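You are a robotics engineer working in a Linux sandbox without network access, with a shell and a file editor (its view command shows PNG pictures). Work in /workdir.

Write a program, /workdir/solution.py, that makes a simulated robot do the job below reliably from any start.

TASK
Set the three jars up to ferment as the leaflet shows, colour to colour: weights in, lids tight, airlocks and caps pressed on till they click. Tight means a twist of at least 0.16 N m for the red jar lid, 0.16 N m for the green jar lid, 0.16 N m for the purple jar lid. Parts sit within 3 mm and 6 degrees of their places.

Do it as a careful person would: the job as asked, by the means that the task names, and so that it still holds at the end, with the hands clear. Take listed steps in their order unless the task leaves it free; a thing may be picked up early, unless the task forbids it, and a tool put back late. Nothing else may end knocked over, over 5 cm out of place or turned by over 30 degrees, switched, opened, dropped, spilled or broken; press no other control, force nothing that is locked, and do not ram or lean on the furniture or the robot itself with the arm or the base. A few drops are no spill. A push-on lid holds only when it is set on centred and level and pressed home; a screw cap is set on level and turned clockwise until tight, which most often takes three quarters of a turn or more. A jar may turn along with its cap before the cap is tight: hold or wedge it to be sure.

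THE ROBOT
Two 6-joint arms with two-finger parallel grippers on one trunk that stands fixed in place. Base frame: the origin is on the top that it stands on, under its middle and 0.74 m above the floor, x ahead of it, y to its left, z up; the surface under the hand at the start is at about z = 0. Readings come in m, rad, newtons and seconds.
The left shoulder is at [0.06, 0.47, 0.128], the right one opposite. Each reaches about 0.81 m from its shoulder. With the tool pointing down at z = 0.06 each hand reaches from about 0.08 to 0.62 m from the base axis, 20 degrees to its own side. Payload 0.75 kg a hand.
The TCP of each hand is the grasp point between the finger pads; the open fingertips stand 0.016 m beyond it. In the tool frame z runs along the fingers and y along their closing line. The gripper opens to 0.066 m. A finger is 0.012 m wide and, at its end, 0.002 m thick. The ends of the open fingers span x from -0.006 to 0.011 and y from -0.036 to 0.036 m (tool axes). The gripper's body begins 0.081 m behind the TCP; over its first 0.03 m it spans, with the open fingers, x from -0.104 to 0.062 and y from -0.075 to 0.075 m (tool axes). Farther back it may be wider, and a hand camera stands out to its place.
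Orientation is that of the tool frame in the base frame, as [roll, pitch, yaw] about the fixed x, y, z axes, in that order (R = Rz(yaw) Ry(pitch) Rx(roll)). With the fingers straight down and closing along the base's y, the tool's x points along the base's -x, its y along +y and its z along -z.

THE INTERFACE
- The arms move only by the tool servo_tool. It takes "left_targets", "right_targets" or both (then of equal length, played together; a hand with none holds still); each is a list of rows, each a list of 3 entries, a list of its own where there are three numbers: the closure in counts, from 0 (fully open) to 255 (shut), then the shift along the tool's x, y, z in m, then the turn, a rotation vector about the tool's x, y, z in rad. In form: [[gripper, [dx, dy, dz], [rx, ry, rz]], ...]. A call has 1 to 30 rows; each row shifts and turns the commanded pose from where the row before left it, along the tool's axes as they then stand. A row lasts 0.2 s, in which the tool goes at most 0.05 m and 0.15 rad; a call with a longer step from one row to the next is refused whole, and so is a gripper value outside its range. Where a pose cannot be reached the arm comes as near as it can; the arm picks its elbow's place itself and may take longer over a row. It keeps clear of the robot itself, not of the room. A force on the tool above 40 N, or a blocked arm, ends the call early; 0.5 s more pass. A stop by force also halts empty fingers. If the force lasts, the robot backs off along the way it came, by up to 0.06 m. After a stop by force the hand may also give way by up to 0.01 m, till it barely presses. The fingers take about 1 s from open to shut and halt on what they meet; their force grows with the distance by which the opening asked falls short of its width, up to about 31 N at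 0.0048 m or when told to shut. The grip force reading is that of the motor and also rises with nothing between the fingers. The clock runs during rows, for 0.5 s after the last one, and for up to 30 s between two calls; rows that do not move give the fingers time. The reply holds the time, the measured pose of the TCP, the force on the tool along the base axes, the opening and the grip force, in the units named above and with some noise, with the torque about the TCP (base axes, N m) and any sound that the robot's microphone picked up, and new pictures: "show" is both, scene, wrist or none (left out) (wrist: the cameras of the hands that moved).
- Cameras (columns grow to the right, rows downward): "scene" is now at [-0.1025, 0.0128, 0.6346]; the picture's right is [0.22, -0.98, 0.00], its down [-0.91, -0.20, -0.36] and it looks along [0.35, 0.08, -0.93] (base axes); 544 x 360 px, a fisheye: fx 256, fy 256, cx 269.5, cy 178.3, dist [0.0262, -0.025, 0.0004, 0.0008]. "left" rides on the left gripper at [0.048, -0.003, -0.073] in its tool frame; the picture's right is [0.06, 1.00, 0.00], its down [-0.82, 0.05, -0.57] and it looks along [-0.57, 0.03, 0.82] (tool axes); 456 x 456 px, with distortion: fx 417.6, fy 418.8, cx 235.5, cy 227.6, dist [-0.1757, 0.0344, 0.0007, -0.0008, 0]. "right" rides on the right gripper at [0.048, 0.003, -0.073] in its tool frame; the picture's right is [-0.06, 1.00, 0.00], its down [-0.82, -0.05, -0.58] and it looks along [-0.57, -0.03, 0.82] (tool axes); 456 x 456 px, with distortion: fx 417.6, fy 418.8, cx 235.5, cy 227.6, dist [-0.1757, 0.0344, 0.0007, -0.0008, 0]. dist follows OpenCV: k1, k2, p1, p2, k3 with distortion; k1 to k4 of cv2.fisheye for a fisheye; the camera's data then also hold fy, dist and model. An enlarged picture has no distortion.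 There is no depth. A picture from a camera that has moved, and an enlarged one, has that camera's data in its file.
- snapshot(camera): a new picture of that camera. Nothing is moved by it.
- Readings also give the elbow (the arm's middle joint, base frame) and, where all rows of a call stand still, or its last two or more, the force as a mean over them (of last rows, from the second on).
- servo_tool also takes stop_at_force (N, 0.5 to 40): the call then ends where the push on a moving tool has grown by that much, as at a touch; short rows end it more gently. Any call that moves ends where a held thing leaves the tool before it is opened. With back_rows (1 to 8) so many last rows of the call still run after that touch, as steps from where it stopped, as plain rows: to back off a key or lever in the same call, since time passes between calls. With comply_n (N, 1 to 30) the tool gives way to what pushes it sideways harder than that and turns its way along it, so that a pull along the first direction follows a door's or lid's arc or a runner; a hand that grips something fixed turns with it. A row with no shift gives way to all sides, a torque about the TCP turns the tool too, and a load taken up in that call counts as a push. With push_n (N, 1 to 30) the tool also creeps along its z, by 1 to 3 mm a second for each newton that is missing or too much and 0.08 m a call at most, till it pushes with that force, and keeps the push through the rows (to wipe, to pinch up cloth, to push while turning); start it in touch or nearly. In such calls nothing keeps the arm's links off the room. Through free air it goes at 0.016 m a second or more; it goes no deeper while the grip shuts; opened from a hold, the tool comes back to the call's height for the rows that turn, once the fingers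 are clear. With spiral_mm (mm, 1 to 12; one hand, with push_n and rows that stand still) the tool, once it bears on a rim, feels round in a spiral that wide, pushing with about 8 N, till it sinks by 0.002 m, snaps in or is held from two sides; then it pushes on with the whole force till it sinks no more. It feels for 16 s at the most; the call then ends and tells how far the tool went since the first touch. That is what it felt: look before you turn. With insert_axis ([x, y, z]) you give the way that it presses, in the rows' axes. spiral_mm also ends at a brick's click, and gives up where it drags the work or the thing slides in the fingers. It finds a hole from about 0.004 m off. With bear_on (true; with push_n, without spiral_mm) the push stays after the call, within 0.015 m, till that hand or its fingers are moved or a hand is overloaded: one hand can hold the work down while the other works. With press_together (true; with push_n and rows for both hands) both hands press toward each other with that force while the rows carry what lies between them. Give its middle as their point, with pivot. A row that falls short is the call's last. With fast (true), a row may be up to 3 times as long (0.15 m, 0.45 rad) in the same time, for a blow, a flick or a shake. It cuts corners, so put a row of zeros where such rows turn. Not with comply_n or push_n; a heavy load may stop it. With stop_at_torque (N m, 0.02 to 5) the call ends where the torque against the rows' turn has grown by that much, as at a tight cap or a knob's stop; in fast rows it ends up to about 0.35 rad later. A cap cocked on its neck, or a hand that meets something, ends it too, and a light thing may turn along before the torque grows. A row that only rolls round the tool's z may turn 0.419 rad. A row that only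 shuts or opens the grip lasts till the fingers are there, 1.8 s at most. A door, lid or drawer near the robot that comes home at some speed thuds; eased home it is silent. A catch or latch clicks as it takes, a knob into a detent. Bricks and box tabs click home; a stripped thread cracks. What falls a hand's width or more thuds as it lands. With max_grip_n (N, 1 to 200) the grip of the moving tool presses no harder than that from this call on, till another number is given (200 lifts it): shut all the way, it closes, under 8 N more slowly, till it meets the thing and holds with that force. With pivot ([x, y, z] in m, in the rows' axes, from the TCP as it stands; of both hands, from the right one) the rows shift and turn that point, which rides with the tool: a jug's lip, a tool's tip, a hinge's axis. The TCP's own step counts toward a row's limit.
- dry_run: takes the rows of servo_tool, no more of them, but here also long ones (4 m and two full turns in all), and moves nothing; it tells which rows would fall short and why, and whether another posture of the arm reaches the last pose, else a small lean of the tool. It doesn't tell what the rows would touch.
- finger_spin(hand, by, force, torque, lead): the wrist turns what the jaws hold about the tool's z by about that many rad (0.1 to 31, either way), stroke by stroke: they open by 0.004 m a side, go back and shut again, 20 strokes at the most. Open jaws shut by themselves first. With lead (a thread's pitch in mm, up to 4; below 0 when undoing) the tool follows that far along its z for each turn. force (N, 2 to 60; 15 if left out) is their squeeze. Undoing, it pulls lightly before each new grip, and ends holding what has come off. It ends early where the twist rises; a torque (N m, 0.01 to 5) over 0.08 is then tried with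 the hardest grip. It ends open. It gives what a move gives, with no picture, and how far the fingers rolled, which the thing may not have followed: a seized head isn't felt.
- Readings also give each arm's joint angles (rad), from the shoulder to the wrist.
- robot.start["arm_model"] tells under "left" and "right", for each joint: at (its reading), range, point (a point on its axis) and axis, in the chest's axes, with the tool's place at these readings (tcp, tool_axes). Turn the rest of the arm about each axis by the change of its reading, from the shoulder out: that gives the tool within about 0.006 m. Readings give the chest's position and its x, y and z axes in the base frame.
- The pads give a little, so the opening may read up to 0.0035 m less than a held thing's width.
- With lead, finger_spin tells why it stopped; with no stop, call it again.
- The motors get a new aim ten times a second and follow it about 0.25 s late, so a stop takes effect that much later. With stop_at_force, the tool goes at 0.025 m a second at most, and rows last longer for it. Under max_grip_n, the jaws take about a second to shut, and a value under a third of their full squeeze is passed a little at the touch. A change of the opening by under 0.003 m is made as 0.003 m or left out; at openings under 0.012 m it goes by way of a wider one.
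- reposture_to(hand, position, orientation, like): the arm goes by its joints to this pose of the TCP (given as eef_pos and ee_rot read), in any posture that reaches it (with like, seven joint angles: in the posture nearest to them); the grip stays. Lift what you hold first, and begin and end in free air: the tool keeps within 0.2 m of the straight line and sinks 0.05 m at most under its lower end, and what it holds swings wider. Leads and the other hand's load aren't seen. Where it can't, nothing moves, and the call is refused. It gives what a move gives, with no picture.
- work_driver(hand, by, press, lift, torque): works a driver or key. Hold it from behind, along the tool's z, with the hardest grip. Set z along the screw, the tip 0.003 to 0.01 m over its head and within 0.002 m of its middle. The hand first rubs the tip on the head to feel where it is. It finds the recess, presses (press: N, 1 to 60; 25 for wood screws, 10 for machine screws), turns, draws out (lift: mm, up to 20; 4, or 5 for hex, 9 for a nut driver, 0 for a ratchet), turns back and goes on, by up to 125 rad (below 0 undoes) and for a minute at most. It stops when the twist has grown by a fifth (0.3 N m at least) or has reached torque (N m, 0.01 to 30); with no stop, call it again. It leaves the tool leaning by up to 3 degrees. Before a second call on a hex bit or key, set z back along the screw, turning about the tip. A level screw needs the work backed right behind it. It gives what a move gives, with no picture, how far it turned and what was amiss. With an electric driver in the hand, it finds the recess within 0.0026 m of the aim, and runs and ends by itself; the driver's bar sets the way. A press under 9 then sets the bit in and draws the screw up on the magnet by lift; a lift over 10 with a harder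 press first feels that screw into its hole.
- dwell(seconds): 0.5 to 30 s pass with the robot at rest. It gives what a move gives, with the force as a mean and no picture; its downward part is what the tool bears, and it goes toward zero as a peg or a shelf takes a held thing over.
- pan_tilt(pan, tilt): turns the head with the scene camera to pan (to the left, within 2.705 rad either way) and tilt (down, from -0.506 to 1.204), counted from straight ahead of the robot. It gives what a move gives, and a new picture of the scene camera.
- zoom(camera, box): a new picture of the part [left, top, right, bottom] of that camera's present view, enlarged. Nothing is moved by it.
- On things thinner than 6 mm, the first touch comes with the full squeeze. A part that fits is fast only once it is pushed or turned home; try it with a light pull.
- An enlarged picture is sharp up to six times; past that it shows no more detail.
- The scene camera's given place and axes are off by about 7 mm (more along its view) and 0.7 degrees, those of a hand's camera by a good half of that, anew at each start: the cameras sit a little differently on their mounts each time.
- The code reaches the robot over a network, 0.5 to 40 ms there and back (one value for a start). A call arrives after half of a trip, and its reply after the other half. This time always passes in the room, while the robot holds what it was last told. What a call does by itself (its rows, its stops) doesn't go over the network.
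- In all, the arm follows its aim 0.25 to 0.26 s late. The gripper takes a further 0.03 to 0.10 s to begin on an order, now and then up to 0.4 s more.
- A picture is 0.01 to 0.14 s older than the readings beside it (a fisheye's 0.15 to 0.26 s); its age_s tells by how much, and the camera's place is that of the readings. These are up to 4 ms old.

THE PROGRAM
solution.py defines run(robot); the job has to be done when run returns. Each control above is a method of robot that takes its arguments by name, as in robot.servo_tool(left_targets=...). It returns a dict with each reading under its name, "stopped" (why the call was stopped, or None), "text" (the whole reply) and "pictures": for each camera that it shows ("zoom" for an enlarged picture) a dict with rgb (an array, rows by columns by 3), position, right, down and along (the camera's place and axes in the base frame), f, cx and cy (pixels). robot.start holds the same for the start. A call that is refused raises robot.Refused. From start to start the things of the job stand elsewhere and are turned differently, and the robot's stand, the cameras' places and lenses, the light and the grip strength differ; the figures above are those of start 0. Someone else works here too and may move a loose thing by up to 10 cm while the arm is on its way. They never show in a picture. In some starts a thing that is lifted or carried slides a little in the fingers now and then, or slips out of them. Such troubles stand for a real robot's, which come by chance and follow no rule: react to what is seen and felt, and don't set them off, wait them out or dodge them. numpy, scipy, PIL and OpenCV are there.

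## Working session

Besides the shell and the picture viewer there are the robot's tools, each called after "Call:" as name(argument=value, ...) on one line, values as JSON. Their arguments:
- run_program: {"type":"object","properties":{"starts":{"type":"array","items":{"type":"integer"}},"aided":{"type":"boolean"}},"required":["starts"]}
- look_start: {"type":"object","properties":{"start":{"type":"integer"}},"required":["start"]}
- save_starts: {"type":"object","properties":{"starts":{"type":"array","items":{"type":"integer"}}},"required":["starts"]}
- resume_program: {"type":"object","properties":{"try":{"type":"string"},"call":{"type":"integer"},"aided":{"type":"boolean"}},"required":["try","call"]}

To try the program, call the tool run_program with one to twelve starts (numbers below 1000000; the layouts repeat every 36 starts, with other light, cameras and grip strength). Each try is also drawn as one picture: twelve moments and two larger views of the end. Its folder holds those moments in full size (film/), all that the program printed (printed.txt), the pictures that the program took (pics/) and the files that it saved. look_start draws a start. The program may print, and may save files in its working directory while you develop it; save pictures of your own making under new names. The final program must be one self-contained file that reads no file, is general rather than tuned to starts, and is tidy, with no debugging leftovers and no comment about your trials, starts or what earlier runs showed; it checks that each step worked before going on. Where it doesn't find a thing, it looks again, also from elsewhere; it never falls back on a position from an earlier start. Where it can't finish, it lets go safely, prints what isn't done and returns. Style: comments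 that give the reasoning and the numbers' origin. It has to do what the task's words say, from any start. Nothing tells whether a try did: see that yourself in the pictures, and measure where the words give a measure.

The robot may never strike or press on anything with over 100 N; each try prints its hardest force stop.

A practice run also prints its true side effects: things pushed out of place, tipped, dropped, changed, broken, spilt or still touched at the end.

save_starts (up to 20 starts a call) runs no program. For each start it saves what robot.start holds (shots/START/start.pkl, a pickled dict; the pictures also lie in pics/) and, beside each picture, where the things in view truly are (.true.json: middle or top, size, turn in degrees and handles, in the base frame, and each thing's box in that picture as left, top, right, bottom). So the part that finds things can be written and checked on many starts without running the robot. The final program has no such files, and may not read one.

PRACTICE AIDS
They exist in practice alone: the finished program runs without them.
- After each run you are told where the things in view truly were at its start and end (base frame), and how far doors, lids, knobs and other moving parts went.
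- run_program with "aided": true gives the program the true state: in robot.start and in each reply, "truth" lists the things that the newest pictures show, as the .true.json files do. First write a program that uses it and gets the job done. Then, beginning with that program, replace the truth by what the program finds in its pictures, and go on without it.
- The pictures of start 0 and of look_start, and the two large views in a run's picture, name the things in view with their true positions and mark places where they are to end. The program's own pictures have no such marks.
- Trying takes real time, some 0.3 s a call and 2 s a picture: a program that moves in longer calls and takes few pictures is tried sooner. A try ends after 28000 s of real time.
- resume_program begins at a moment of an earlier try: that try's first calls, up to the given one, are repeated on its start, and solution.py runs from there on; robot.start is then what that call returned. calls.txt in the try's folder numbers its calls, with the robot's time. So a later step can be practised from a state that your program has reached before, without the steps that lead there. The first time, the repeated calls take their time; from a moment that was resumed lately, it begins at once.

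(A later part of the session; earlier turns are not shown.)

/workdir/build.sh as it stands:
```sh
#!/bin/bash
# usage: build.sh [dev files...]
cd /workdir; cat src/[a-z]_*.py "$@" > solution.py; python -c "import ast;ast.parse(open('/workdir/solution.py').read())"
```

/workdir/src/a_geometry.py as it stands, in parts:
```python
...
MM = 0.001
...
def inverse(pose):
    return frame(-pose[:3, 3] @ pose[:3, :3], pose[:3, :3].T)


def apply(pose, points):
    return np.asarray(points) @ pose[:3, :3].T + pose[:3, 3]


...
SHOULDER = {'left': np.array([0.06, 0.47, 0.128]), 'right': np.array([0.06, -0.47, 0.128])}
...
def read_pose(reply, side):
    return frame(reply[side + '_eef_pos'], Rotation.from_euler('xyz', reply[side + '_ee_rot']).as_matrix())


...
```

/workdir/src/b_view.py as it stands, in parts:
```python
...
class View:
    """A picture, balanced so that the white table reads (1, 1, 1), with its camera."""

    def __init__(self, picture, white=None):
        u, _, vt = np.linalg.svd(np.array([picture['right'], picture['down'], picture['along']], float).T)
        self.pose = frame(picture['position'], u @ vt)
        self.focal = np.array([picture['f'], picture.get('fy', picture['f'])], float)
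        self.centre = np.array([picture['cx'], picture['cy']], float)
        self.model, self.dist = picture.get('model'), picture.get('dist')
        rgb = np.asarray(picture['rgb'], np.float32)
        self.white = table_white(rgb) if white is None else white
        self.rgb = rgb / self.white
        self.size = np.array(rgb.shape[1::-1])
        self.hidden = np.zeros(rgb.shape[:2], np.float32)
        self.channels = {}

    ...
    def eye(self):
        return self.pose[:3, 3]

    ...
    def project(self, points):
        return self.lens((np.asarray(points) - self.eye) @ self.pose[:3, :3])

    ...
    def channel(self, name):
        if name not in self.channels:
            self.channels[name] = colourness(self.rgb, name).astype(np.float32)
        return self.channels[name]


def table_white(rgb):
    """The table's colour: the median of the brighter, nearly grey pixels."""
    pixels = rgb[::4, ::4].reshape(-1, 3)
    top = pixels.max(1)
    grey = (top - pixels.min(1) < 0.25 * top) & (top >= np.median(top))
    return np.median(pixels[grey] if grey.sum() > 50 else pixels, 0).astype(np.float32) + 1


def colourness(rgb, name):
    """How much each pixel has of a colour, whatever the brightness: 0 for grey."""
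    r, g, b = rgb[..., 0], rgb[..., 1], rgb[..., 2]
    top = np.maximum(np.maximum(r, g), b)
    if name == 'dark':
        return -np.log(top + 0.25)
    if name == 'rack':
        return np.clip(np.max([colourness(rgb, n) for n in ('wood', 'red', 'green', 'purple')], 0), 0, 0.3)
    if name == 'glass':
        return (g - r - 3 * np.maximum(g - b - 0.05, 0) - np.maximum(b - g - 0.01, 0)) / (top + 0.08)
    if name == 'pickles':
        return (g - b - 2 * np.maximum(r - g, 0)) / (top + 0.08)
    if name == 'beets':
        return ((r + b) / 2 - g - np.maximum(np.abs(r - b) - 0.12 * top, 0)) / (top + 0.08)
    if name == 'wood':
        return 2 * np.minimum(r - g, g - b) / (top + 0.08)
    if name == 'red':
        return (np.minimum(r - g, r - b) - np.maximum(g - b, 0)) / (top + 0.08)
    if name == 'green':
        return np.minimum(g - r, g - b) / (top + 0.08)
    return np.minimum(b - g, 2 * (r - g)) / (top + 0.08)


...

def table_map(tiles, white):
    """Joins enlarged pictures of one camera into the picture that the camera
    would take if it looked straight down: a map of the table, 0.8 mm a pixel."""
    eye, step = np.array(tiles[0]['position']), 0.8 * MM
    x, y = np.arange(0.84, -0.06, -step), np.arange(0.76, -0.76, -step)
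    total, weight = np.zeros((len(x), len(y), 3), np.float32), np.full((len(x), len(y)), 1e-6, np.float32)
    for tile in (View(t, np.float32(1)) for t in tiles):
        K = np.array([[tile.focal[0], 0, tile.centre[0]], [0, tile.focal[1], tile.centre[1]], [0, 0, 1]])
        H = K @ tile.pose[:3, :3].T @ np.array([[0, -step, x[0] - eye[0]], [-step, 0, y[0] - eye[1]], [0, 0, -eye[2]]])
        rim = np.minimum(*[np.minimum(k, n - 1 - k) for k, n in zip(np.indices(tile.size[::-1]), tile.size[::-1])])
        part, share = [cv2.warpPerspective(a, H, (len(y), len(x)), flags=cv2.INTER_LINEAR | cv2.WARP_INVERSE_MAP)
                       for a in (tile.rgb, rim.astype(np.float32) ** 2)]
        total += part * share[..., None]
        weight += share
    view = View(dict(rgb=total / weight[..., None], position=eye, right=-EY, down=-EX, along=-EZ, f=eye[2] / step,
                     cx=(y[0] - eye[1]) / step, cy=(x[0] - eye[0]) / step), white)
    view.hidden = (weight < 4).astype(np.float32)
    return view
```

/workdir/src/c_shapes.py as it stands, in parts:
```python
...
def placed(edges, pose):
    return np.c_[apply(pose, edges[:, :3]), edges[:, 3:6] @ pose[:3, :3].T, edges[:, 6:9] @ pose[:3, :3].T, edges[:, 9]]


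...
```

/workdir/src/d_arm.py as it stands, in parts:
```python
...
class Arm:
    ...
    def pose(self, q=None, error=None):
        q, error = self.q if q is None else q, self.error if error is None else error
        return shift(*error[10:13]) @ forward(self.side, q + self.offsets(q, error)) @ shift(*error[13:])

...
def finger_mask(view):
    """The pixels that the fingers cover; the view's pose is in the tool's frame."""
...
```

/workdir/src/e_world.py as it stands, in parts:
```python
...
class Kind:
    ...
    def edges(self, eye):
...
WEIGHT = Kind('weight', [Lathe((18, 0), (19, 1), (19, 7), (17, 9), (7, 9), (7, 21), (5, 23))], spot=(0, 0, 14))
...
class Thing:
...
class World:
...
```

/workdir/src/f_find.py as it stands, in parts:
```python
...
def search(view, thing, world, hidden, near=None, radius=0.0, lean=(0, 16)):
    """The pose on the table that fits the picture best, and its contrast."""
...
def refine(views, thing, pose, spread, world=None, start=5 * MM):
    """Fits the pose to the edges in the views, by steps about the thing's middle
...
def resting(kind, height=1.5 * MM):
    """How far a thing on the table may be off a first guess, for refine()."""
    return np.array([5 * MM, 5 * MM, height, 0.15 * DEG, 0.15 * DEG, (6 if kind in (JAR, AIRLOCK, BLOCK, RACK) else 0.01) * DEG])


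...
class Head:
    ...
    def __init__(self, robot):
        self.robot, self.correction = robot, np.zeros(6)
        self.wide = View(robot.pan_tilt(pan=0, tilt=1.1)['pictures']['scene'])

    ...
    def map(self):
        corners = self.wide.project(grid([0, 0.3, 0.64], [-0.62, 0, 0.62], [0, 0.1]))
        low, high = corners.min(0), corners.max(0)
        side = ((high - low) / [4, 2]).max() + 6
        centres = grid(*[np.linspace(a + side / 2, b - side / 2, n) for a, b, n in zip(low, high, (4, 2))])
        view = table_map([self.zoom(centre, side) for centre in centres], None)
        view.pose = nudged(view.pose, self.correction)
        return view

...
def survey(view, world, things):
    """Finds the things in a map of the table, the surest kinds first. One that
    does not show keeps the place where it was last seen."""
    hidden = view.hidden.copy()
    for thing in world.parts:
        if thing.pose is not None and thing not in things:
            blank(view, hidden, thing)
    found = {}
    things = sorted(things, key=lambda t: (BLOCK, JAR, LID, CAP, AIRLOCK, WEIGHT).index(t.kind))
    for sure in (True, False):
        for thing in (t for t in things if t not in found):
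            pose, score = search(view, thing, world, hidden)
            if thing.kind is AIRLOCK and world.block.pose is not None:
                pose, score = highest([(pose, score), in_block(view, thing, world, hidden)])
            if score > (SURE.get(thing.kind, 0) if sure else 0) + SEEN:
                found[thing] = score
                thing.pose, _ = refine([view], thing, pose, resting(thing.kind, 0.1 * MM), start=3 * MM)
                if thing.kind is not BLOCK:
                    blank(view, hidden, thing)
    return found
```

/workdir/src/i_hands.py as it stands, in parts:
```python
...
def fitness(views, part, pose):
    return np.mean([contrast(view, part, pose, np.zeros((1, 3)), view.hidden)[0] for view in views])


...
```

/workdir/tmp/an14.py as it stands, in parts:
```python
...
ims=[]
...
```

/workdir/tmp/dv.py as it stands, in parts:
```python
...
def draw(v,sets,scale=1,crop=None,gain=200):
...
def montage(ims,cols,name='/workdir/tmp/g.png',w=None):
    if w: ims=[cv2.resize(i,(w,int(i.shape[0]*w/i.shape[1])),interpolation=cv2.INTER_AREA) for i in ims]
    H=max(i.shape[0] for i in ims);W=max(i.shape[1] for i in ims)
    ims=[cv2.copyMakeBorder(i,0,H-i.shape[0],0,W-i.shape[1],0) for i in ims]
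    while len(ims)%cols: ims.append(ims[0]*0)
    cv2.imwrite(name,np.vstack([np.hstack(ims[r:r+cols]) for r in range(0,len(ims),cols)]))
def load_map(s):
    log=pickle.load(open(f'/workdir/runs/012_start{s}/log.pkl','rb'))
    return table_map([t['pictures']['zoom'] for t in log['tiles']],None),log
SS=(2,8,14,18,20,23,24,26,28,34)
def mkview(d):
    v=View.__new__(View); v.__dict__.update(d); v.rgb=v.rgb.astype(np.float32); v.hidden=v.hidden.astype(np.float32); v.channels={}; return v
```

View /workdir/tmp/g.png

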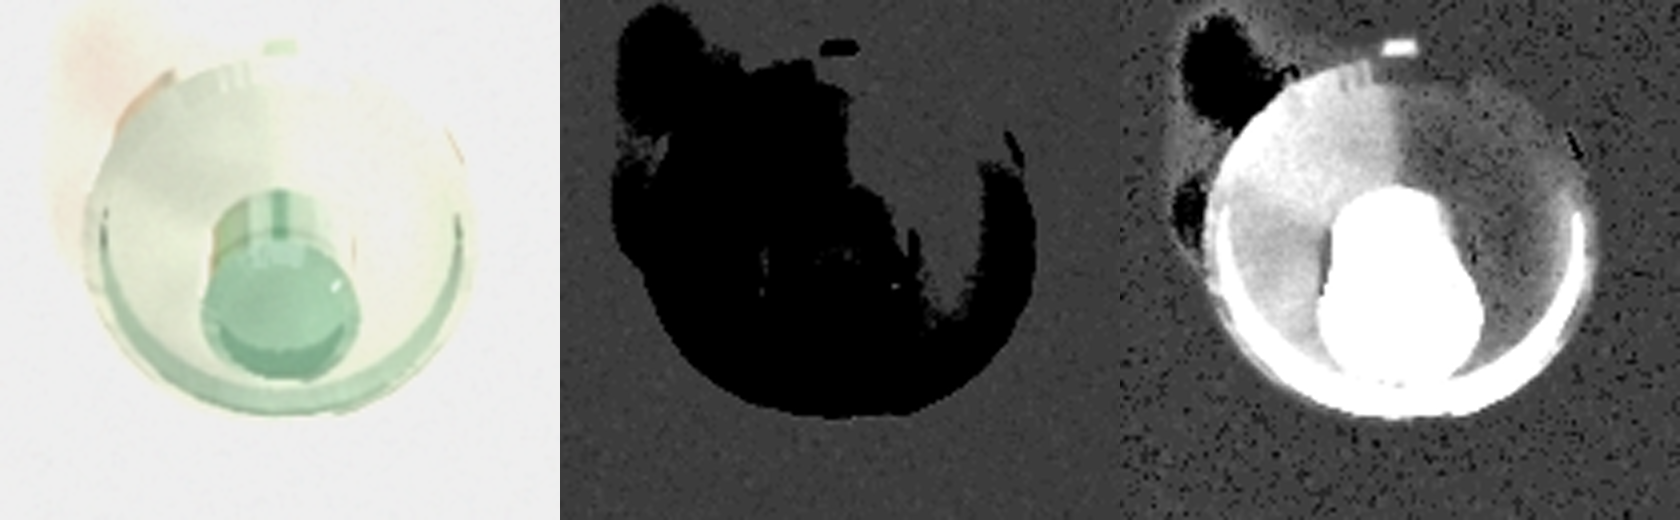

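```bash
cd /workdir && cat > tmp/an21.py <<'E'
exec(open('/workdir/tmp/dv.py').read())
np.set_printoptions(precision=2)
rows=[]
for s in range(36):
    st=pickle.load(open(f'shots/{s}/start.pkl','rb'))
    for side in SHOULDER:
        pic=st['pictures'][side]; v=View(pic); raw=np.asarray(pic['rgb'],float)
        v.pose=inverse(read_pose(st,side))@v.pose; v.opening=0.066; m=cv2.erode(finger_mask(v),np.ones((45,45)))>0; m[330:]=0
        f=raw[m]; f=f[f.max(1)<110]; f=f.mean(0)
        px=raw[:300,100:356].reshape(-1,3); top=px.max(1); grey=(np.ptp(px,axis=1)<0.25*top)&(top>140)
        sat=(top[grey]>=252).mean(); u=px[grey&(top<250)]; t=np.median(u/u[:,1:2],0)
        rows.append(np.r_[s,sat,f[1],f[[0,2]]/f[1],t[[0,2]],(f/f[1]/t)[[0,2]]])
rows=np.array(rows); print(rows[rows[:,1]>0.3]); ok=rows[rows[:,1]<0.1]; print(len(ok),ok[:,2:].mean(0),ok[:,2:].std(0).round(3)*100)
print([ (s,round(float((np.asarray(pickle.load(open(f'shots/{s}/start.pkl','rb'))['pictures']['scene']['rgb']).max(2)>=252).mean()),2)) for s in range(36) if (np.asarray(pickle.load(open(f'shots/{s}/start.pkl','rb'))['pictures']['scene']['rgb']).max(2)>=252).mean()>0.03])
E
python tmp/an21.py
```

```text
[[14.    0.39 55.8   1.16  0.91  1.1   0.93  1.05  0.97]
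 [14.    0.9  73.39  1.11  0.92  1.07  0.93  1.04  0.98]]
69 [38.51  1.08  0.95  1.05  0.96  1.03  0.99] [610.5   5.2   4.6   3.6   3.2   1.6   1.8]
[(0, 0.03), (1, 0.26), (5, 0.26), (32, 0.11)]
```

```bash
cd /workdir && python - <<'E'
p='/workdir/src/b_view.py'; s=open(p).read()
s=s.replace("def __init__(self, picture, white=None):","def __init__(self, picture, balance=True):")
s=s.replace("""        self.white = table_white(rgb) if white is None else white
        self.rgb = rgb / self.white
""","""        self.rgb = balanced(rgb) if balance else rgb
""")
old=s[s.index("def table_white"):s.index("def colourness")]
s=s.replace(old,'''def balanced(raw):
    """Takes the colour cast from the brighter, nearly grey pixels. Where the table
    is overexposed, the fingers serve instead, which are a little redder than it,
    and a clipped channel is taken to be as bright as the brightest."""
    pixels = raw[::4, ::4].reshape(-1, 3) + 1
    top = pixels.max(1)
    grey = np.ptp(pixels, axis=1) < 0.25 * top
    table = grey & (top >= np.percentile(top, 45))
    if not table.any():
        return raw / np.float32(200)
    usable, tint = table & (top < 250), np.float32(1)
    if usable.mean() < 0.08 and (grey & (top < 120)).mean() > 0.05:
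        usable, tint = grey & (top < 120), np.float32([1.035, 1, 0.985])
    cast = np.median(pixels[usable] / pixels[usable, 1:2], 0) / tint if usable.any() else np.float32(1)
    rgb = raw / cast
    rgb = np.where(raw >= 252, rgb.max(2, keepdims=True), rgb)
    return rgb / (np.median(rgb[::4, ::4].reshape(-1, 3)[table]) + 1)


''')
s=s.replace("def table_map(tiles, white):","def table_map(tiles):").replace("View(t, np.float32(1))","View(t, balance=False)").replace("cy=(x[0] - eye[0]) / step), white)","cy=(x[0] - eye[0]) / step))")
open(p,'w').write(s)
p='/workdir/src/f_find.py'; s=open(p).read()
s=s.replace("for centre in centres], None)","for centre in centres])")
open(p,'w').write(s)
E
sed -i "s/for t in log\['tiles'\]\],None)/for t in log['tiles']])/" tmp/dv.py
cat > tmp/an20.py <<'E'
exec(open('/workdir/tmp/dv.py').read())
tag,d,sets=pickle.load(open('runs/020_start14/s009.pkl','rb')); v=mkview(d)
v.rgb=balanced(v.rgb*v.white); p=Thing(WEIGHT,'red',sets[0][1]); w=World()
P,sc=search(v,p,w,v.hidden,p.pose[:3,3],0.025); Q,q=refine([v],p,P,resting(WEIGHT,3*MM),start=3*MM); print(sc,q,fitness([v],p,Q),Q[:3,3])
crop=(160,80,300,210); ims=[draw(v,[(v.project(placed(WEIGHT.edges(apply(inverse(Q),v.eye)),Q)[:,:3]),(0,0,255))],4,crop,240)]
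u=copy.copy(v); u.rgb=np.repeat((v.channel('glass')*8+0.3)[...,None],3,2); ims.append(draw(u,[],4,crop))
montage(ims,2)
E
python tmp/an20.py; python tmp/an14.py 14 23 | cut -d' ' -f5-
```

```text
0.79545456 0.6590909090909091 0.78142107 [ 0.179 -0.023 -0.001]
71.  64.] 14 1+8s leaf 0.52 [ 3.9 -5. ] b100/2 j93/3 j85/4 j96/4 w100/1 w100/4 w59/1 l100/0 l100/1 l100/1 a97/1 a98/2 a96/4 c75/1 c100/0 c100/0
71.  54.] 23 1+8s leaf 0.53 [ 5.1 -2.3] b100/0 j99/1 j88/1 j88/1 w100/0 w100/0 w84/0 l100/0 l100/1 l62/0 a100/0 a87/0 a88/0 c100/0 c100/0 c100/1
```

View /workdir/tmp/g.png

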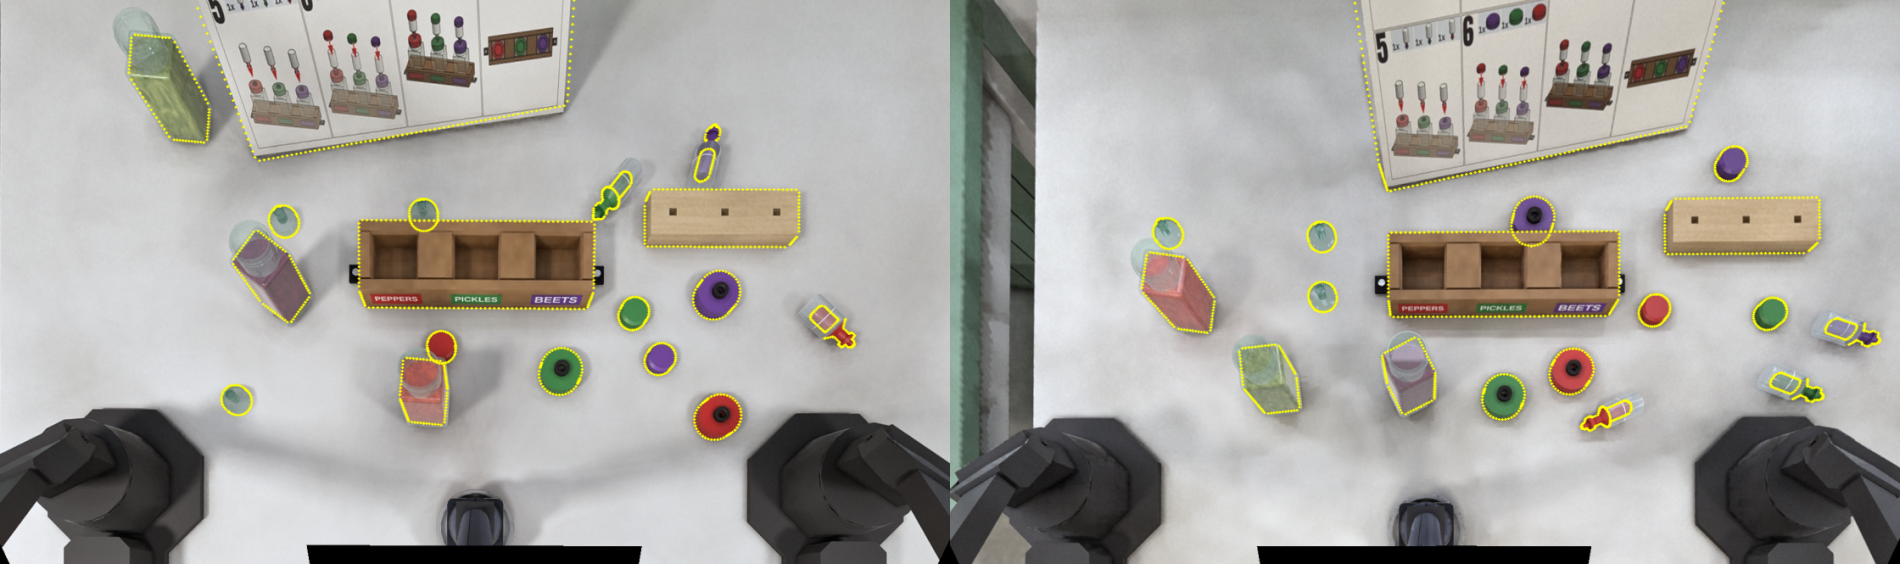

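```bash
cd /workdir && python - <<'E'
p='/workdir/src/f_find.py'; s=open(p).read()
s=s.replace("""    for thing in world.parts:
        if thing.pose is not None and thing not in things:""","""    for thing in [world.rack, *world.parts]:
        if thing.pose is not None and thing not in things:""")
open(p,'w').write(s)
E
./build.sh tmp/dev_job.py tmp/exp2.py
```

```text
(no output)
```

Call:
resume_program(try="020_start14", call=121, aided=true)

```text
start 14: the program ran to its end; ended at 458 s after 127 calls; force stops 0; side effects: none; picture: runs/021_start14/film.png
truly, at the start (base frame, m): jar of peppers middle [0.171, 0.065, 0.055], turned -3.0 degrees; glass weight middle [0.428, 0.072, 0.012], turned 10.0 degrees; jar of pickles middle [0.552, 0.387, 0.055], turned -95.0 degrees; glass weight middle [0.418, 0.26, 0.012], turned -151.0 degrees; jar of beets middle [0.313, 0.256, 0.055], turned 143.0 degrees; glass weight middle [0.177, 0.322, 0.012], turned -168.0 degrees; red jar lid middle [0.157, -0.324, 0.011], turned 60.0 degrees; red airlock middle [0.276, -0.468, 0.016], turned -132.0 degrees; red airlock cap middle [0.25, 0.047, 0.007], turned 94.0 degrees; green jar lid middle [0.216, -0.113, 0.011], turned -167.0 degrees; green airlock middle [0.448, -0.181, 0.016], turned 141.0 degrees; green airlock cap middle [0.296, -0.211, 0.007], turned -105.0 degrees; purple jar lid middle [0.32, -0.321, 0.011], turned -77.0 degrees; purple airlock middle [0.498, -0.304, 0.016], turned -14.0 degrees; purple airlock cap middle [0.235, -0.247, 0.007], turned 81.0 degrees; leaflet middle [0.632, 0.106, 0.133], turned -82.0 degrees
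truly, at the end (base frame, m): jar of peppers middle [0.35, 0.105, 0.065], turned -1.0 degrees; glass weight middle [0.352, -0.106, 0.106], turned 162.0 degrees; jar of pickles middle [0.35, -0.001, 0.065], turned 0.0 degrees; glass weight middle [0.35, 0.001, 0.106], turned -167.0 degrees; jar of beets middle [0.35, -0.105, 0.065], turned -1.0 degrees; glass weight middle [0.351, 0.107, 0.106], turned -96.0 degrees; red jar lid middle [0.35, 0.105, 0.122], turned -91.0 degrees; red airlock middle [0.276, -0.468, 0.016], turned -132.0 degrees; red airlock cap middle [0.25, 0.047, 0.007], turned 94.0 degrees; green jar lid middle [0.216, -0.113, 0.011], turned -167.0 degrees; green airlock middle [0.448, -0.181, 0.016], turned 141.0 degrees; green airlock cap middle [0.296, -0.211, 0.007], turned -105.0 degrees; purple jar lid middle [0.32, -0.321, 0.011], turned -77.0 degrees; purple airlock middle [0.498, -0.304, 0.016], turned -14.0 degrees; purple airlock cap middle [0.235, -0.247, 0.007], turned 81.0 degrees; leaflet middle [0.632, 0.106, 0.133], turned -82.0 degrees
 hold weight for the green jar w=12.4 share 0.93 [ 0.4 -0.4  0.5] [ 0.2  2.3 -0. ]
  hold weight for the green jar w=12.2 share 0.67 [-0.6  0.1  0.2] [ 0.2 -2.3 -0. ]
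   left hover off [-0.5 -0.6 28.9] [-0.2  0.2  0. ] F [-16.  27.  -9.] w 12.2 
   true (array([349.,   0., 127.]), -167.0, 1) [340.6  -1.2 113.9]
   h16 off [-0.5 -0.6 15.4] [ 0.2  0.2 -0.2] F [ 19. -28.   7.] w 12.2 
   h5 off [ 0.5 -0.5  8. ] [-0.4 -0.1  0. ] F [ 17. -28.   6.] w 12.2 
   true (array([350.,   1., 106.]), -167.0, 1)
   true (array([350.,   1., 106.]), -167.0, 0)
== weight for the red jar call 183 t=333.7
  sight weight for the red jar [-2.7 -1.4 -0.1]
  hold weight for the red jar w=12.6 share 0.57 [ 0.5 -0.4 -0. ] [ 0.   5.8 -0. ]
  hold weight for the red jar w=12.6 share 0.87 [ 1.3 -0.1  0.8] [ 0.5 -3.6 -0. ]
   left hover off [ 0.1  0.4 28.7] [-0.1  0.  -0.2] F [-12.  14.  -7.] w 12.6 
   true (array([349., 106., 133.]), -93.0, 2) [342.2 104.7 120. ]
   h16 off [ 1.5  2.  15.4] [0.  0.1 0.1] F [ 2. -3.  7.] w 12.6 
   h5 off [1.5 2.2 4.2] [ 0.   0.1 -0.1] F [ 2. -3.  6.] w 12.6 
   true (array([350., 108., 108.]), -93.0, 2)
   true (array([351., 107., 106.]), -95.0, 0)
== red lid call 203 t=362.5
  sight red lid [-3.1  2.8  0.1]
  hold red lid w=53.8 share 0.74 [ 0.1 -0.5  0.8] [ 0.4 -2.4  0.1]
  hold red lid w=53.8 share 0.67 [-0.   0.2 -0.1] [ 0.  -0.2  0. ]
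  sight red lid [ 0.6 -2.3  0. ]
  hold red lid w=53.8 share 0.71 [ 0.4 -0.5  0.3] [-0.1  0.  -0. ]
  hold red lid w=53.8 share 0.62 [-0.4  0.   0.1] [ 0.1 -0.2 -0. ]
   left hover off [ 0.4  0.8 18.7] [-0.1  0.1  0. ] F [ 4. -6.  2.] w 53.8 
   true (array([350., 107., 137.]), 69.0, 0) [342.  105.4 125.6]
== hover call 238 t=423.3
   h10 off [-0.1  0.   9.8] [-0.4 -0.2 -0.1] F [ 3. -4.  6.] w 53.8 
   h6 off [ 0.4 -0.4  7.8] [-0.5 -0.3  0.2] F [ 3. -3.  6.] w 53.8 
   h2 off [ 0.1 -0.   5.2] [-0.4 -0.2 -0.1] F [ 4. -6. 13.] w 53.8 
   h-2 off [ 0.6 -0.4  4.9] [-0.5 -0.3 -0.1] F [ 7. -7. 21.] w 53.8 
   true (array([350., 105., 124.]), 68.0, 0)
   spin off [ 1.7  2.6 41. ] [  1.2  -2.8 176.9] F [-10.  11.  -8.] w 66.0 ['stopped: the force on the tool changed by as much as was asked; the commanded pose is now the measured one', 'fingers rolled: 2.793', 'strokes: 2']
   true (array([350., 105., 122.]), -91.0, 0) 455.4
   true (array([350., 105., 122.]), -91.0, 0)
== green lid call 247 t=456.9
CRASH Trouble('no clear way for the left arm') route:1029 < travel:1036 < park:1046 < use:1426 < fetch:1466 < experiment:1568
```

```bash
cd /workdir && wc -l src/*.py tmp/dev_job.py tmp/exp2.py && cat build.sh
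```

```text
  172 src/a_geometry.py
  121 src/b_view.py
  121 src/c_shapes.py
  194 src/d_arm.py
  118 src/e_world.py
  244 src/f_find.py
  168 src/g_route.py
  148 src/h_plan.py
  126 src/i_hands.py
   61 src/k_job.py
   84 tmp/dev_job.py
   25 tmp/exp2.py
 1582 total
#!/bin/bash
# usage: build.sh [dev files...]
cd /workdir; cat src/[a-z]_*.py "$@" > solution.py; python -c "import ast;ast.parse(open('/workdir/solution.py').read())"
```

```bash
cd /workdir && cat src/a_geometry.py src/d_arm.py
```

```text
import copy
import itertools

import cv2
import numpy as np
from scipy.spatial.transform import Rotation

MM = 0.001
DEG = np.pi / 180
EX, EY, EZ = np.eye(3)


class Trouble(Exception):
    """A step did not go as planned; the caller looks again and retries."""


class Stopped(Trouble):
    """A move ended early, on a force or because the part left the fingers."""


class Lost(Trouble):
    """A part is not where it was thought to be."""


# ---------------------------------------------------------------- geometry
# A pose is a 4 x 4 matrix. Lengths are in m and angles in rad.

def unit(v):
    return v / (np.linalg.norm(v, axis=-1, keepdims=True) + 1e-12)


def frame(position=(0, 0, 0), axes=np.eye(3)):
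    pose = np.eye(4)
    pose[:3, :3], pose[:3, 3] = axes, position
    return pose


def shift(x=0.0, y=0.0, z=0.0):
    return frame((x, y, z))


def rotation(vector):
    return cv2.Rodrigues(np.array(vector, float))[0]


def rotvec(axes):
    return Rotation.from_matrix(axes[:3, :3]).as_rotvec()


def turn_y(angle):
    c, s = np.cos(angle), np.sin(angle)
    return np.array([[c, 0, s, 0], [0, 1, 0, 0], [-s, 0, c, 0], [0, 0, 0, 1]])


def turn_z(angle):
    c, s = np.cos(angle), np.sin(angle)
    return np.array([[c, -s, 0, 0], [s, c, 0, 0], [0, 0, 1, 0], [0, 0, 0, 1]])


def inverse(pose):
    return frame(-pose[:3, 3] @ pose[:3, :3], pose[:3, :3].T)


def apply(pose, points):
    return np.asarray(points) @ pose[:3, :3].T + pose[:3, 3]


def nudged(pose, step):
    """The pose shifted by step[:3] and turned about its own origin by step[3:]."""
    return frame(pose[:3, 3] + step[:3], rotation(step[3:]) @ pose[:3, :3])


def difference(goal, pose):
    """The step with which nudged() takes pose to goal."""
    return np.r_[goal[:3, 3] - pose[:3, 3], rotvec(goal[:3, :3] @ pose[:3, :3].T)]


def angle_between(a, b):
    return np.arccos(np.clip(unit(a) @ unit(b), -1, 1))


def grid(*axes):
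    return np.stack(np.meshgrid(*axes, indexing='ij'), -1).reshape(-1, len(axes))


def solve(residuals, x, mean, spread, scale, rounds=4):
    """Gauss-Newton with Cauchy weights (scale: the size of a fair residual) and
    a Gaussian prior. Returns the estimate and its covariance."""
    x = np.array(x, float)
    for _ in range(rounds):
        r = residuals(x)
        J = np.stack([(residuals(x + d) - r) * 1e3 for d in np.diag(spread) * 1e-3], 1)
        weighted = J.T / (scale ** 2 + r ** 2)
        cover = np.linalg.inv(weighted @ J + np.eye(len(x)))
        x -= spread * (cover @ (weighted @ r + (x - mean) / spread))
    return x, cover * np.outer(spread, spread)


# -------------------------------------------------------------- kinematics
# Waist, shoulder, elbow, forearm roll, wrist pitch and wrist roll. The link
# lengths and the joints' ranges (less a margin) are those of the arm model.

SHOULDER = {'left': np.array([0.06, 0.47, 0.128]), 'right': np.array([0.06, -0.47, 0.128])}
UPPER_ARM, ELBOW_OFFSET, FOREARM, HAND = 0.30585, 0.19595, 0.3, 0.1997
JOINT_LOW = np.array([-2.9, -1.5, 0.42, -2.88, 0.25, -2.88])
JOINT_HIGH = np.array([2.9, 1.15, 2.95, 2.88, 2.13, 2.88])


def chain(side, q):
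    """The tool's pose, and for each joint a point on its axis and the axis."""
    waist = turn_z(q[0])
    elbow = SHOULDER[side] + (waist @ turn_y(q[1] + ELBOW_OFFSET))[:3, 2] * UPPER_ARM
    fore = waist @ turn_y(q[1] + q[2])
    wrist = elbow + fore[:3, 2] * FOREARM
    rolled = fore @ turn_z(q[3])
    tool = rolled @ turn_y(q[4]) @ turn_z(q[5])
    tool[:3, 3] = wrist + tool[:3, 2] * HAND
    points = np.array([SHOULDER[side], SHOULDER[side], elbow, wrist, wrist, wrist])
    axes = np.array([EZ, waist[:3, 1], waist[:3, 1], fore[:3, 2], rolled[:3, 1], tool[:3, 2]])
    return tool, points, axes


def forward(side, q):
    return chain(side, q)[0]


def jacobian(side, q):
    tool, points, axes = chain(side, q)
    return np.vstack([np.cross(axes, tool[:3, 3] - points).T, axes.T])


def backward(side, tool):
    """Joint angles for a tool pose (elbow up, wrist bent down), or None."""
    wrist = tool[:3, 3] - tool[:3, 2] * HAND - SHOULDER[side]
    waist, out, far = np.arctan2(wrist[1], wrist[0]), np.hypot(wrist[0], wrist[1]), np.linalg.norm(wrist)
    if not 0.05 < far < UPPER_ARM + FOREARM:
        return None
    upper = np.arctan2(out, wrist[2]) - np.arccos((UPPER_ARM ** 2 + far ** 2 - FOREARM ** 2) / (2 * UPPER_ARM * far))
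    fore = np.arctan2(out - UPPER_ARM * np.sin(upper), wrist[2] - UPPER_ARM * np.cos(upper))
    W = (turn_z(waist) @ turn_y(fore)).T @ tool
    return np.array([waist, upper - ELBOW_OFFSET, fore - upper + ELBOW_OFFSET, np.arctan2(W[1, 2], W[0, 2]),
                     np.arccos(np.clip(W[2, 2], -1, 1)), np.arctan2(W[2, 1], -W[2, 0])])


def in_range(q):
    return q is not None and (q >= JOINT_LOW).all() and (q <= JOINT_HIGH).all()


def weight_torque(side, q, load=0.0):
    """Torque of the links' weight (rough masses) and of a load at each joint."""
    tool, points, axes = chain(side, q)
    torque = np.zeros(6)
    for mass, centre, joints in ((0.8, 0.3 * points[1] + 0.7 * points[2], 2), (0.7, (points[2] + points[3]) / 2, 3),
                                 (0.9, points[3] + 0.085 * tool[:3, 2], 6), (load, tool[:3, 3], 6)):
        arm = centre - points
        torque[:joints] += 9.81 * mass * (axes[:, 1] * arm[:, 0] - axes[:, 0] * arm[:, 1])[:joints]
    return torque


def read_pose(reply, side):
    return frame(reply[side + '_eef_pos'], Rotation.from_euler('xyz', reply[side + '_ee_rot']).as_matrix())


def read_joints(reply, side):
    """The joint readings, sharpened by the pose reading, which has more digits."""
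    q = np.array(reply[side + '_joint angles'])[[0, 1, 3, 4, 5, 6]]
    if side == 'left':
        q = q * [-1, 1, 1, -1, 1, -1]
    weights = np.array([10, 10, 10, 1, 1, 1])
    J = jacobian(side, q) * weights[:, None]
    error = difference(read_pose(reply, side), forward(side, q)) * weights
    return q + np.linalg.solve(J.T @ J + 0.5 * np.eye(6), J.T @ error)


# ---------------------------------------------------------------- the arms

FULL_OPENING = 0.066
# Spread of the errors of an arm's readings: offsets of the joints, their sag
# per N m, the place of the arm's foot and of the tool, and then the place and
# turn of the camera on its mount.
ARM_SPREAD = np.r_[np.array([1.2, 0.8, 0.8, 3.5, 2, 1.6]) * DEG, np.array([0.06, 0.18, 0.25, 0.35]) * DEG,
                   np.array([16, 10, 4, 1.2, 1.2, 1.4]) * MM]
MOUNT_SPREAD = np.r_[np.array([3, 3, 4.5]) * MM, np.full(3, 0.35 * DEG)]
# A joint stops short of its command by its friction (rad), which grows with its
# load, and it sags under that load (both in rad per N m).
FRICTION = np.array([3.3, 10, 3.5, 2.5, 5, 3.2]) * 1e-3
LOAD_FRICTION = np.array([0, 1.6, 1.5, 4, 2, 0]) * 1e-3
SAG = np.array([0, 3.2, 1.7, 11, 6, 0]) * 1e-3


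def counts(opening):
    return int(np.clip(round(255 * (1 - opening / FULL_OPENING)), 0, 255))


class Arm:
    """One arm. Joint angles are those of the readings; poses are true ones."""

    def __init__(self, robot, side):
        self.robot, self.side = robot, side
        self.error, self.mount = np.zeros(len(ARM_SPREAD)), np.zeros(6)
        self.learnt_lag = np.zeros((2, 6))
        self.grip, self.load = 0, 0.0
        self.held, self.in_hand = None, None
        self.note(robot.start)
        self.command, self.anchored = self.q, False

    def note(self, reply):
        self.reply, self.q, self.opening = reply, read_joints(reply, self.side), reply[self.side + '_width']
        return reply

    def call(self, control, **arguments):
        try:
            return self.note(getattr(self.robot, control)(**arguments))
        except self.robot.Refused as refusal:
            raise Trouble(f'{control} was refused: {refusal}') from refusal

    def offsets(self, q, error):
        return error[:6] + np.r_[0, error[6:10], 0] * weight_torque(self.side, q, self.load)

    def pose(self, q=None, error=None):
        q, error = self.q if q is None else q, self.error if error is None else error
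        return shift(*error[10:13]) @ forward(self.side, q + self.offsets(q, error)) @ shift(*error[13:])

    def joints_for(self, pose):
        q = backward(self.side, shift(*-self.error[10:13]) @ pose @ shift(*-self.error[13:]))
        if q is not None:
            q = q - self.offsets(q, self.error)
        return q if in_range(q) else None

    def lag(self, q, way):
        """Command less reading at which joints that move this way (-1, 0, 1) stop."""
        learnt = self.learnt_lag[0] * (1 - way) / 2 + self.learnt_lag[1] * (1 + way) / 2
        torque = weight_torque(self.side, q, self.load)
        return (FRICTION + LOAD_FRICTION * np.abs(torque)) * way - SAG * torque + learnt

    def send(self, commands, **options):
        """Plays joint commands as rows of servo_tool, the options going with the last call."""
        rows, at = [], forward(self.side, self.command)
        for q in commands:
            goal = forward(self.side, q)
            step = difference(goal, at)
            parts = int(max(np.linalg.norm(step[:3]) / 0.048, np.linalg.norm(step[3:]) / 0.145)) + 1
            for pose in [nudged(at, step * k / parts) for k in range(1, parts + 1)]:
                row, at = inverse(at) @ pose, pose
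                rows.append([self.grip, row[:3, 3].tolist(), rotvec(row).tolist()])
        self.command = commands[-1]
        for batch in np.array_split(np.arange(len(rows)), (len(rows) + 29) // 30):
            last = batch[-1] == len(rows) - 1
            self.call('servo_tool', **{self.side + '_targets': [rows[i] for i in batch]}, **(options if last else {}))
            if self.reply['stopped'] or 'push_n' in options:
                self.lose_command()
            if self.reply['stopped']:
                raise Stopped(f'the {self.side} arm was stopped: {self.reply["stopped"]}')

    def lose_command(self):
        """A stop, or a call that feels its own way, leaves the command near where the arm stands."""
        self.command, self.anchored = self.q + self.lag(self.q, np.zeros(6)), False

    def follow(self, path, pace=0.025, learn=True, **options):
        """Goes through a list of joint angles, at most pace m a row and easing
        in and out, with each joint's command ahead of it by that joint's lag."""
        path = np.array([self.q, *path])
        poses = [forward(self.side, q) for q in path]
        steps = np.array([difference(b, a) for a, b in zip(poses, poses[1:])])
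        cost = np.max([np.linalg.norm(steps[:, :3], axis=1) / pace, np.linalg.norm(steps[:, 3:], axis=1) / 0.12,
                       np.abs(np.diff(path, axis=0)).max(1) / 0.16], 0)
        along = np.r_[0, np.cumsum(cost + 1e-6)]
        ease = min(0.3, along[-1] / 3)
        marks = np.r_[0, np.linspace(ease, along[-1] - ease, int(along[-1] - 2 * ease) + 2), along[-1]]
        if np.abs(path[-1] - path[0]).max() < 0.015 and along[-1] < 1:
            marks = along[[0, -1]]
        points = np.array([np.interp(marks, along, joint) for joint in path.T]).T
        way, rest, commands = np.zeros(6), points[0], []
        for q in points[1:]:
            moves = np.abs(q - rest) > 0.0007
            way, rest = np.where(moves, np.sign(q - rest), way), np.where(moves, q, rest)
            commands.append(q + self.lag(q, way))
        self.send(commands, **options)
        if learn and self.anchored:
            self.learn_lag(path[0], path[-1], way)

    def learn_lag(self, start, goal, way):
        """A joint that ended off its goal shows by how much its lag was misjudged."""
        miss = np.clip(goal - self.q, -0.012, 0.012) * np.abs(way)
        self.learnt_lag += 0.7 * miss * np.array([way < 0, way > 0])
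        self.learnt_lag = np.clip(self.learnt_lag, -0.02, 0.02)

    def line(self, goal, start=None):
        """Joint angles along the straight line to a pose, or None if it leaves the reach."""
        start = self.pose() if start is None else start
        step = difference(goal, start)
        parts = int(max(np.linalg.norm(step[:3]) / 0.012, np.linalg.norm(step[3:]) / 0.1)) + 1
        path = [self.joints_for(nudged(start, step * k / parts)) for k in range(1, parts + 1)]
        if any(q is None for q in path) or np.abs(np.diff(path, axis=0)).max(initial=0) > 1:
            return None
        return path

    def glide(self, goal, pace=0.01, **options):
        path = self.line(goal)
        if path is None:
            raise Trouble(f'the {self.side} arm cannot reach that far')
        self.follow(path, pace, **options)

    def settle(self, goal, across=0.6 * MM, height=1.2 * MM, tries=4):
        """Repeats a small move until the readings say that the tool is there."""
        for _ in range(tries):
            miss = difference(goal, self.pose())
            if np.hypot(*miss[:2]) < across and abs(miss[2]) < height and np.linalg.norm(miss[3:]) < 0.6 * DEG:
                break
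            self.glide(goal)

    def anchor(self):
        """Rows are relative, so after a stop the command is set anew by a small absolute move."""
        q = self.q + self.lag(self.q, np.zeros(6))
        pose = forward(self.side, q)
        self.call('reposture_to', hand=self.side, position=pose[:3, 3].tolist(),
                  orientation=Rotation.from_matrix(pose[:3, :3]).as_euler('xyz').tolist())
        self.command, self.anchored = q, True

    def set_grip(self, opening, **options):
        self.grip = counts(opening)
        self.send([self.command], **options)

    def view(self):
        """The hand camera's picture, with its true pose and the fingers masked out.
        It comes after a row at rest, since a picture is older than its readings."""
        self.send([self.command], show='wrist')
        reply = self.reply
        view = View(reply['pictures'][self.side])
        view.q, view.opening = read_joints(reply, self.side), reply[self.side + '_width']
        view.given_mount = inverse(read_pose(reply, self.side)) @ view.pose
        self.locate(view)
        return view

    def locate(self, view):
        view.pose = view.mount = nudged(view.given_mount, self.mount)
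        view.hidden = finger_mask(view)
        view.pose = self.pose(view.q) @ view.mount


# The outline of a finger as the hand's camera sees it (tool axes, mm, y counted
# from the pad): the tip's edge, the outer edge and the inner edge.
FINGER_OUTLINE = np.array([[(8, 0, 16), (-1.8, 0, 16)], [(8.26, 1, 16), (15.15, 17.7, -20)],
                           [(-1.8, 0, 16), (-20.2, 5.06, -35)]]) * MM


def finger_edges(opening):
    rows = []
    for (a, b), (low, high, count), normal in zip(FINGER_OUTLINE, ((0.2, 0.8, 6), (0.06, 1, 14), (0.05, 1, 16)),
                                                  ((0, -1, 0), (0.5, 0.5, 1), (0, -1, 0))):
        points = a + (b - a) * np.linspace(low, high, count)[:, None] + EY * opening / 2
        rows.append(edge_rows(points, unit(b - a), normal, True))
    rows = np.vstack(rows)
    return np.vstack([rows, rows * ([1, -1, 1] * 3 + [1])])


def finger_mask(view):
    """The pixels that the fingers cover; the view's pose is in the tool's frame."""
    mask = np.zeros(view.size[::-1], np.uint8)
    outer, inner = (a + (b - a) * np.linspace(0, 1.25, 12)[:, None] for a, b in FINGER_OUTLINE[1:])
    for sign in (1, -1):
        pixels = view.project((np.vstack([outer[::-1], inner]) + EY * view.opening / 2) * [1, sign, 1])
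        far = view.centre[0] + 900 * sign
        pixels = np.vstack([pixels, (pixels[-1, 0], 900), (far, 900), (far, pixels[0, 1])])
        cv2.fillPoly(mask, [np.round(pixels).astype(np.int32)], 1)
    return cv2.dilate(mask, np.ones((7, 7))).astype(np.float32)
```

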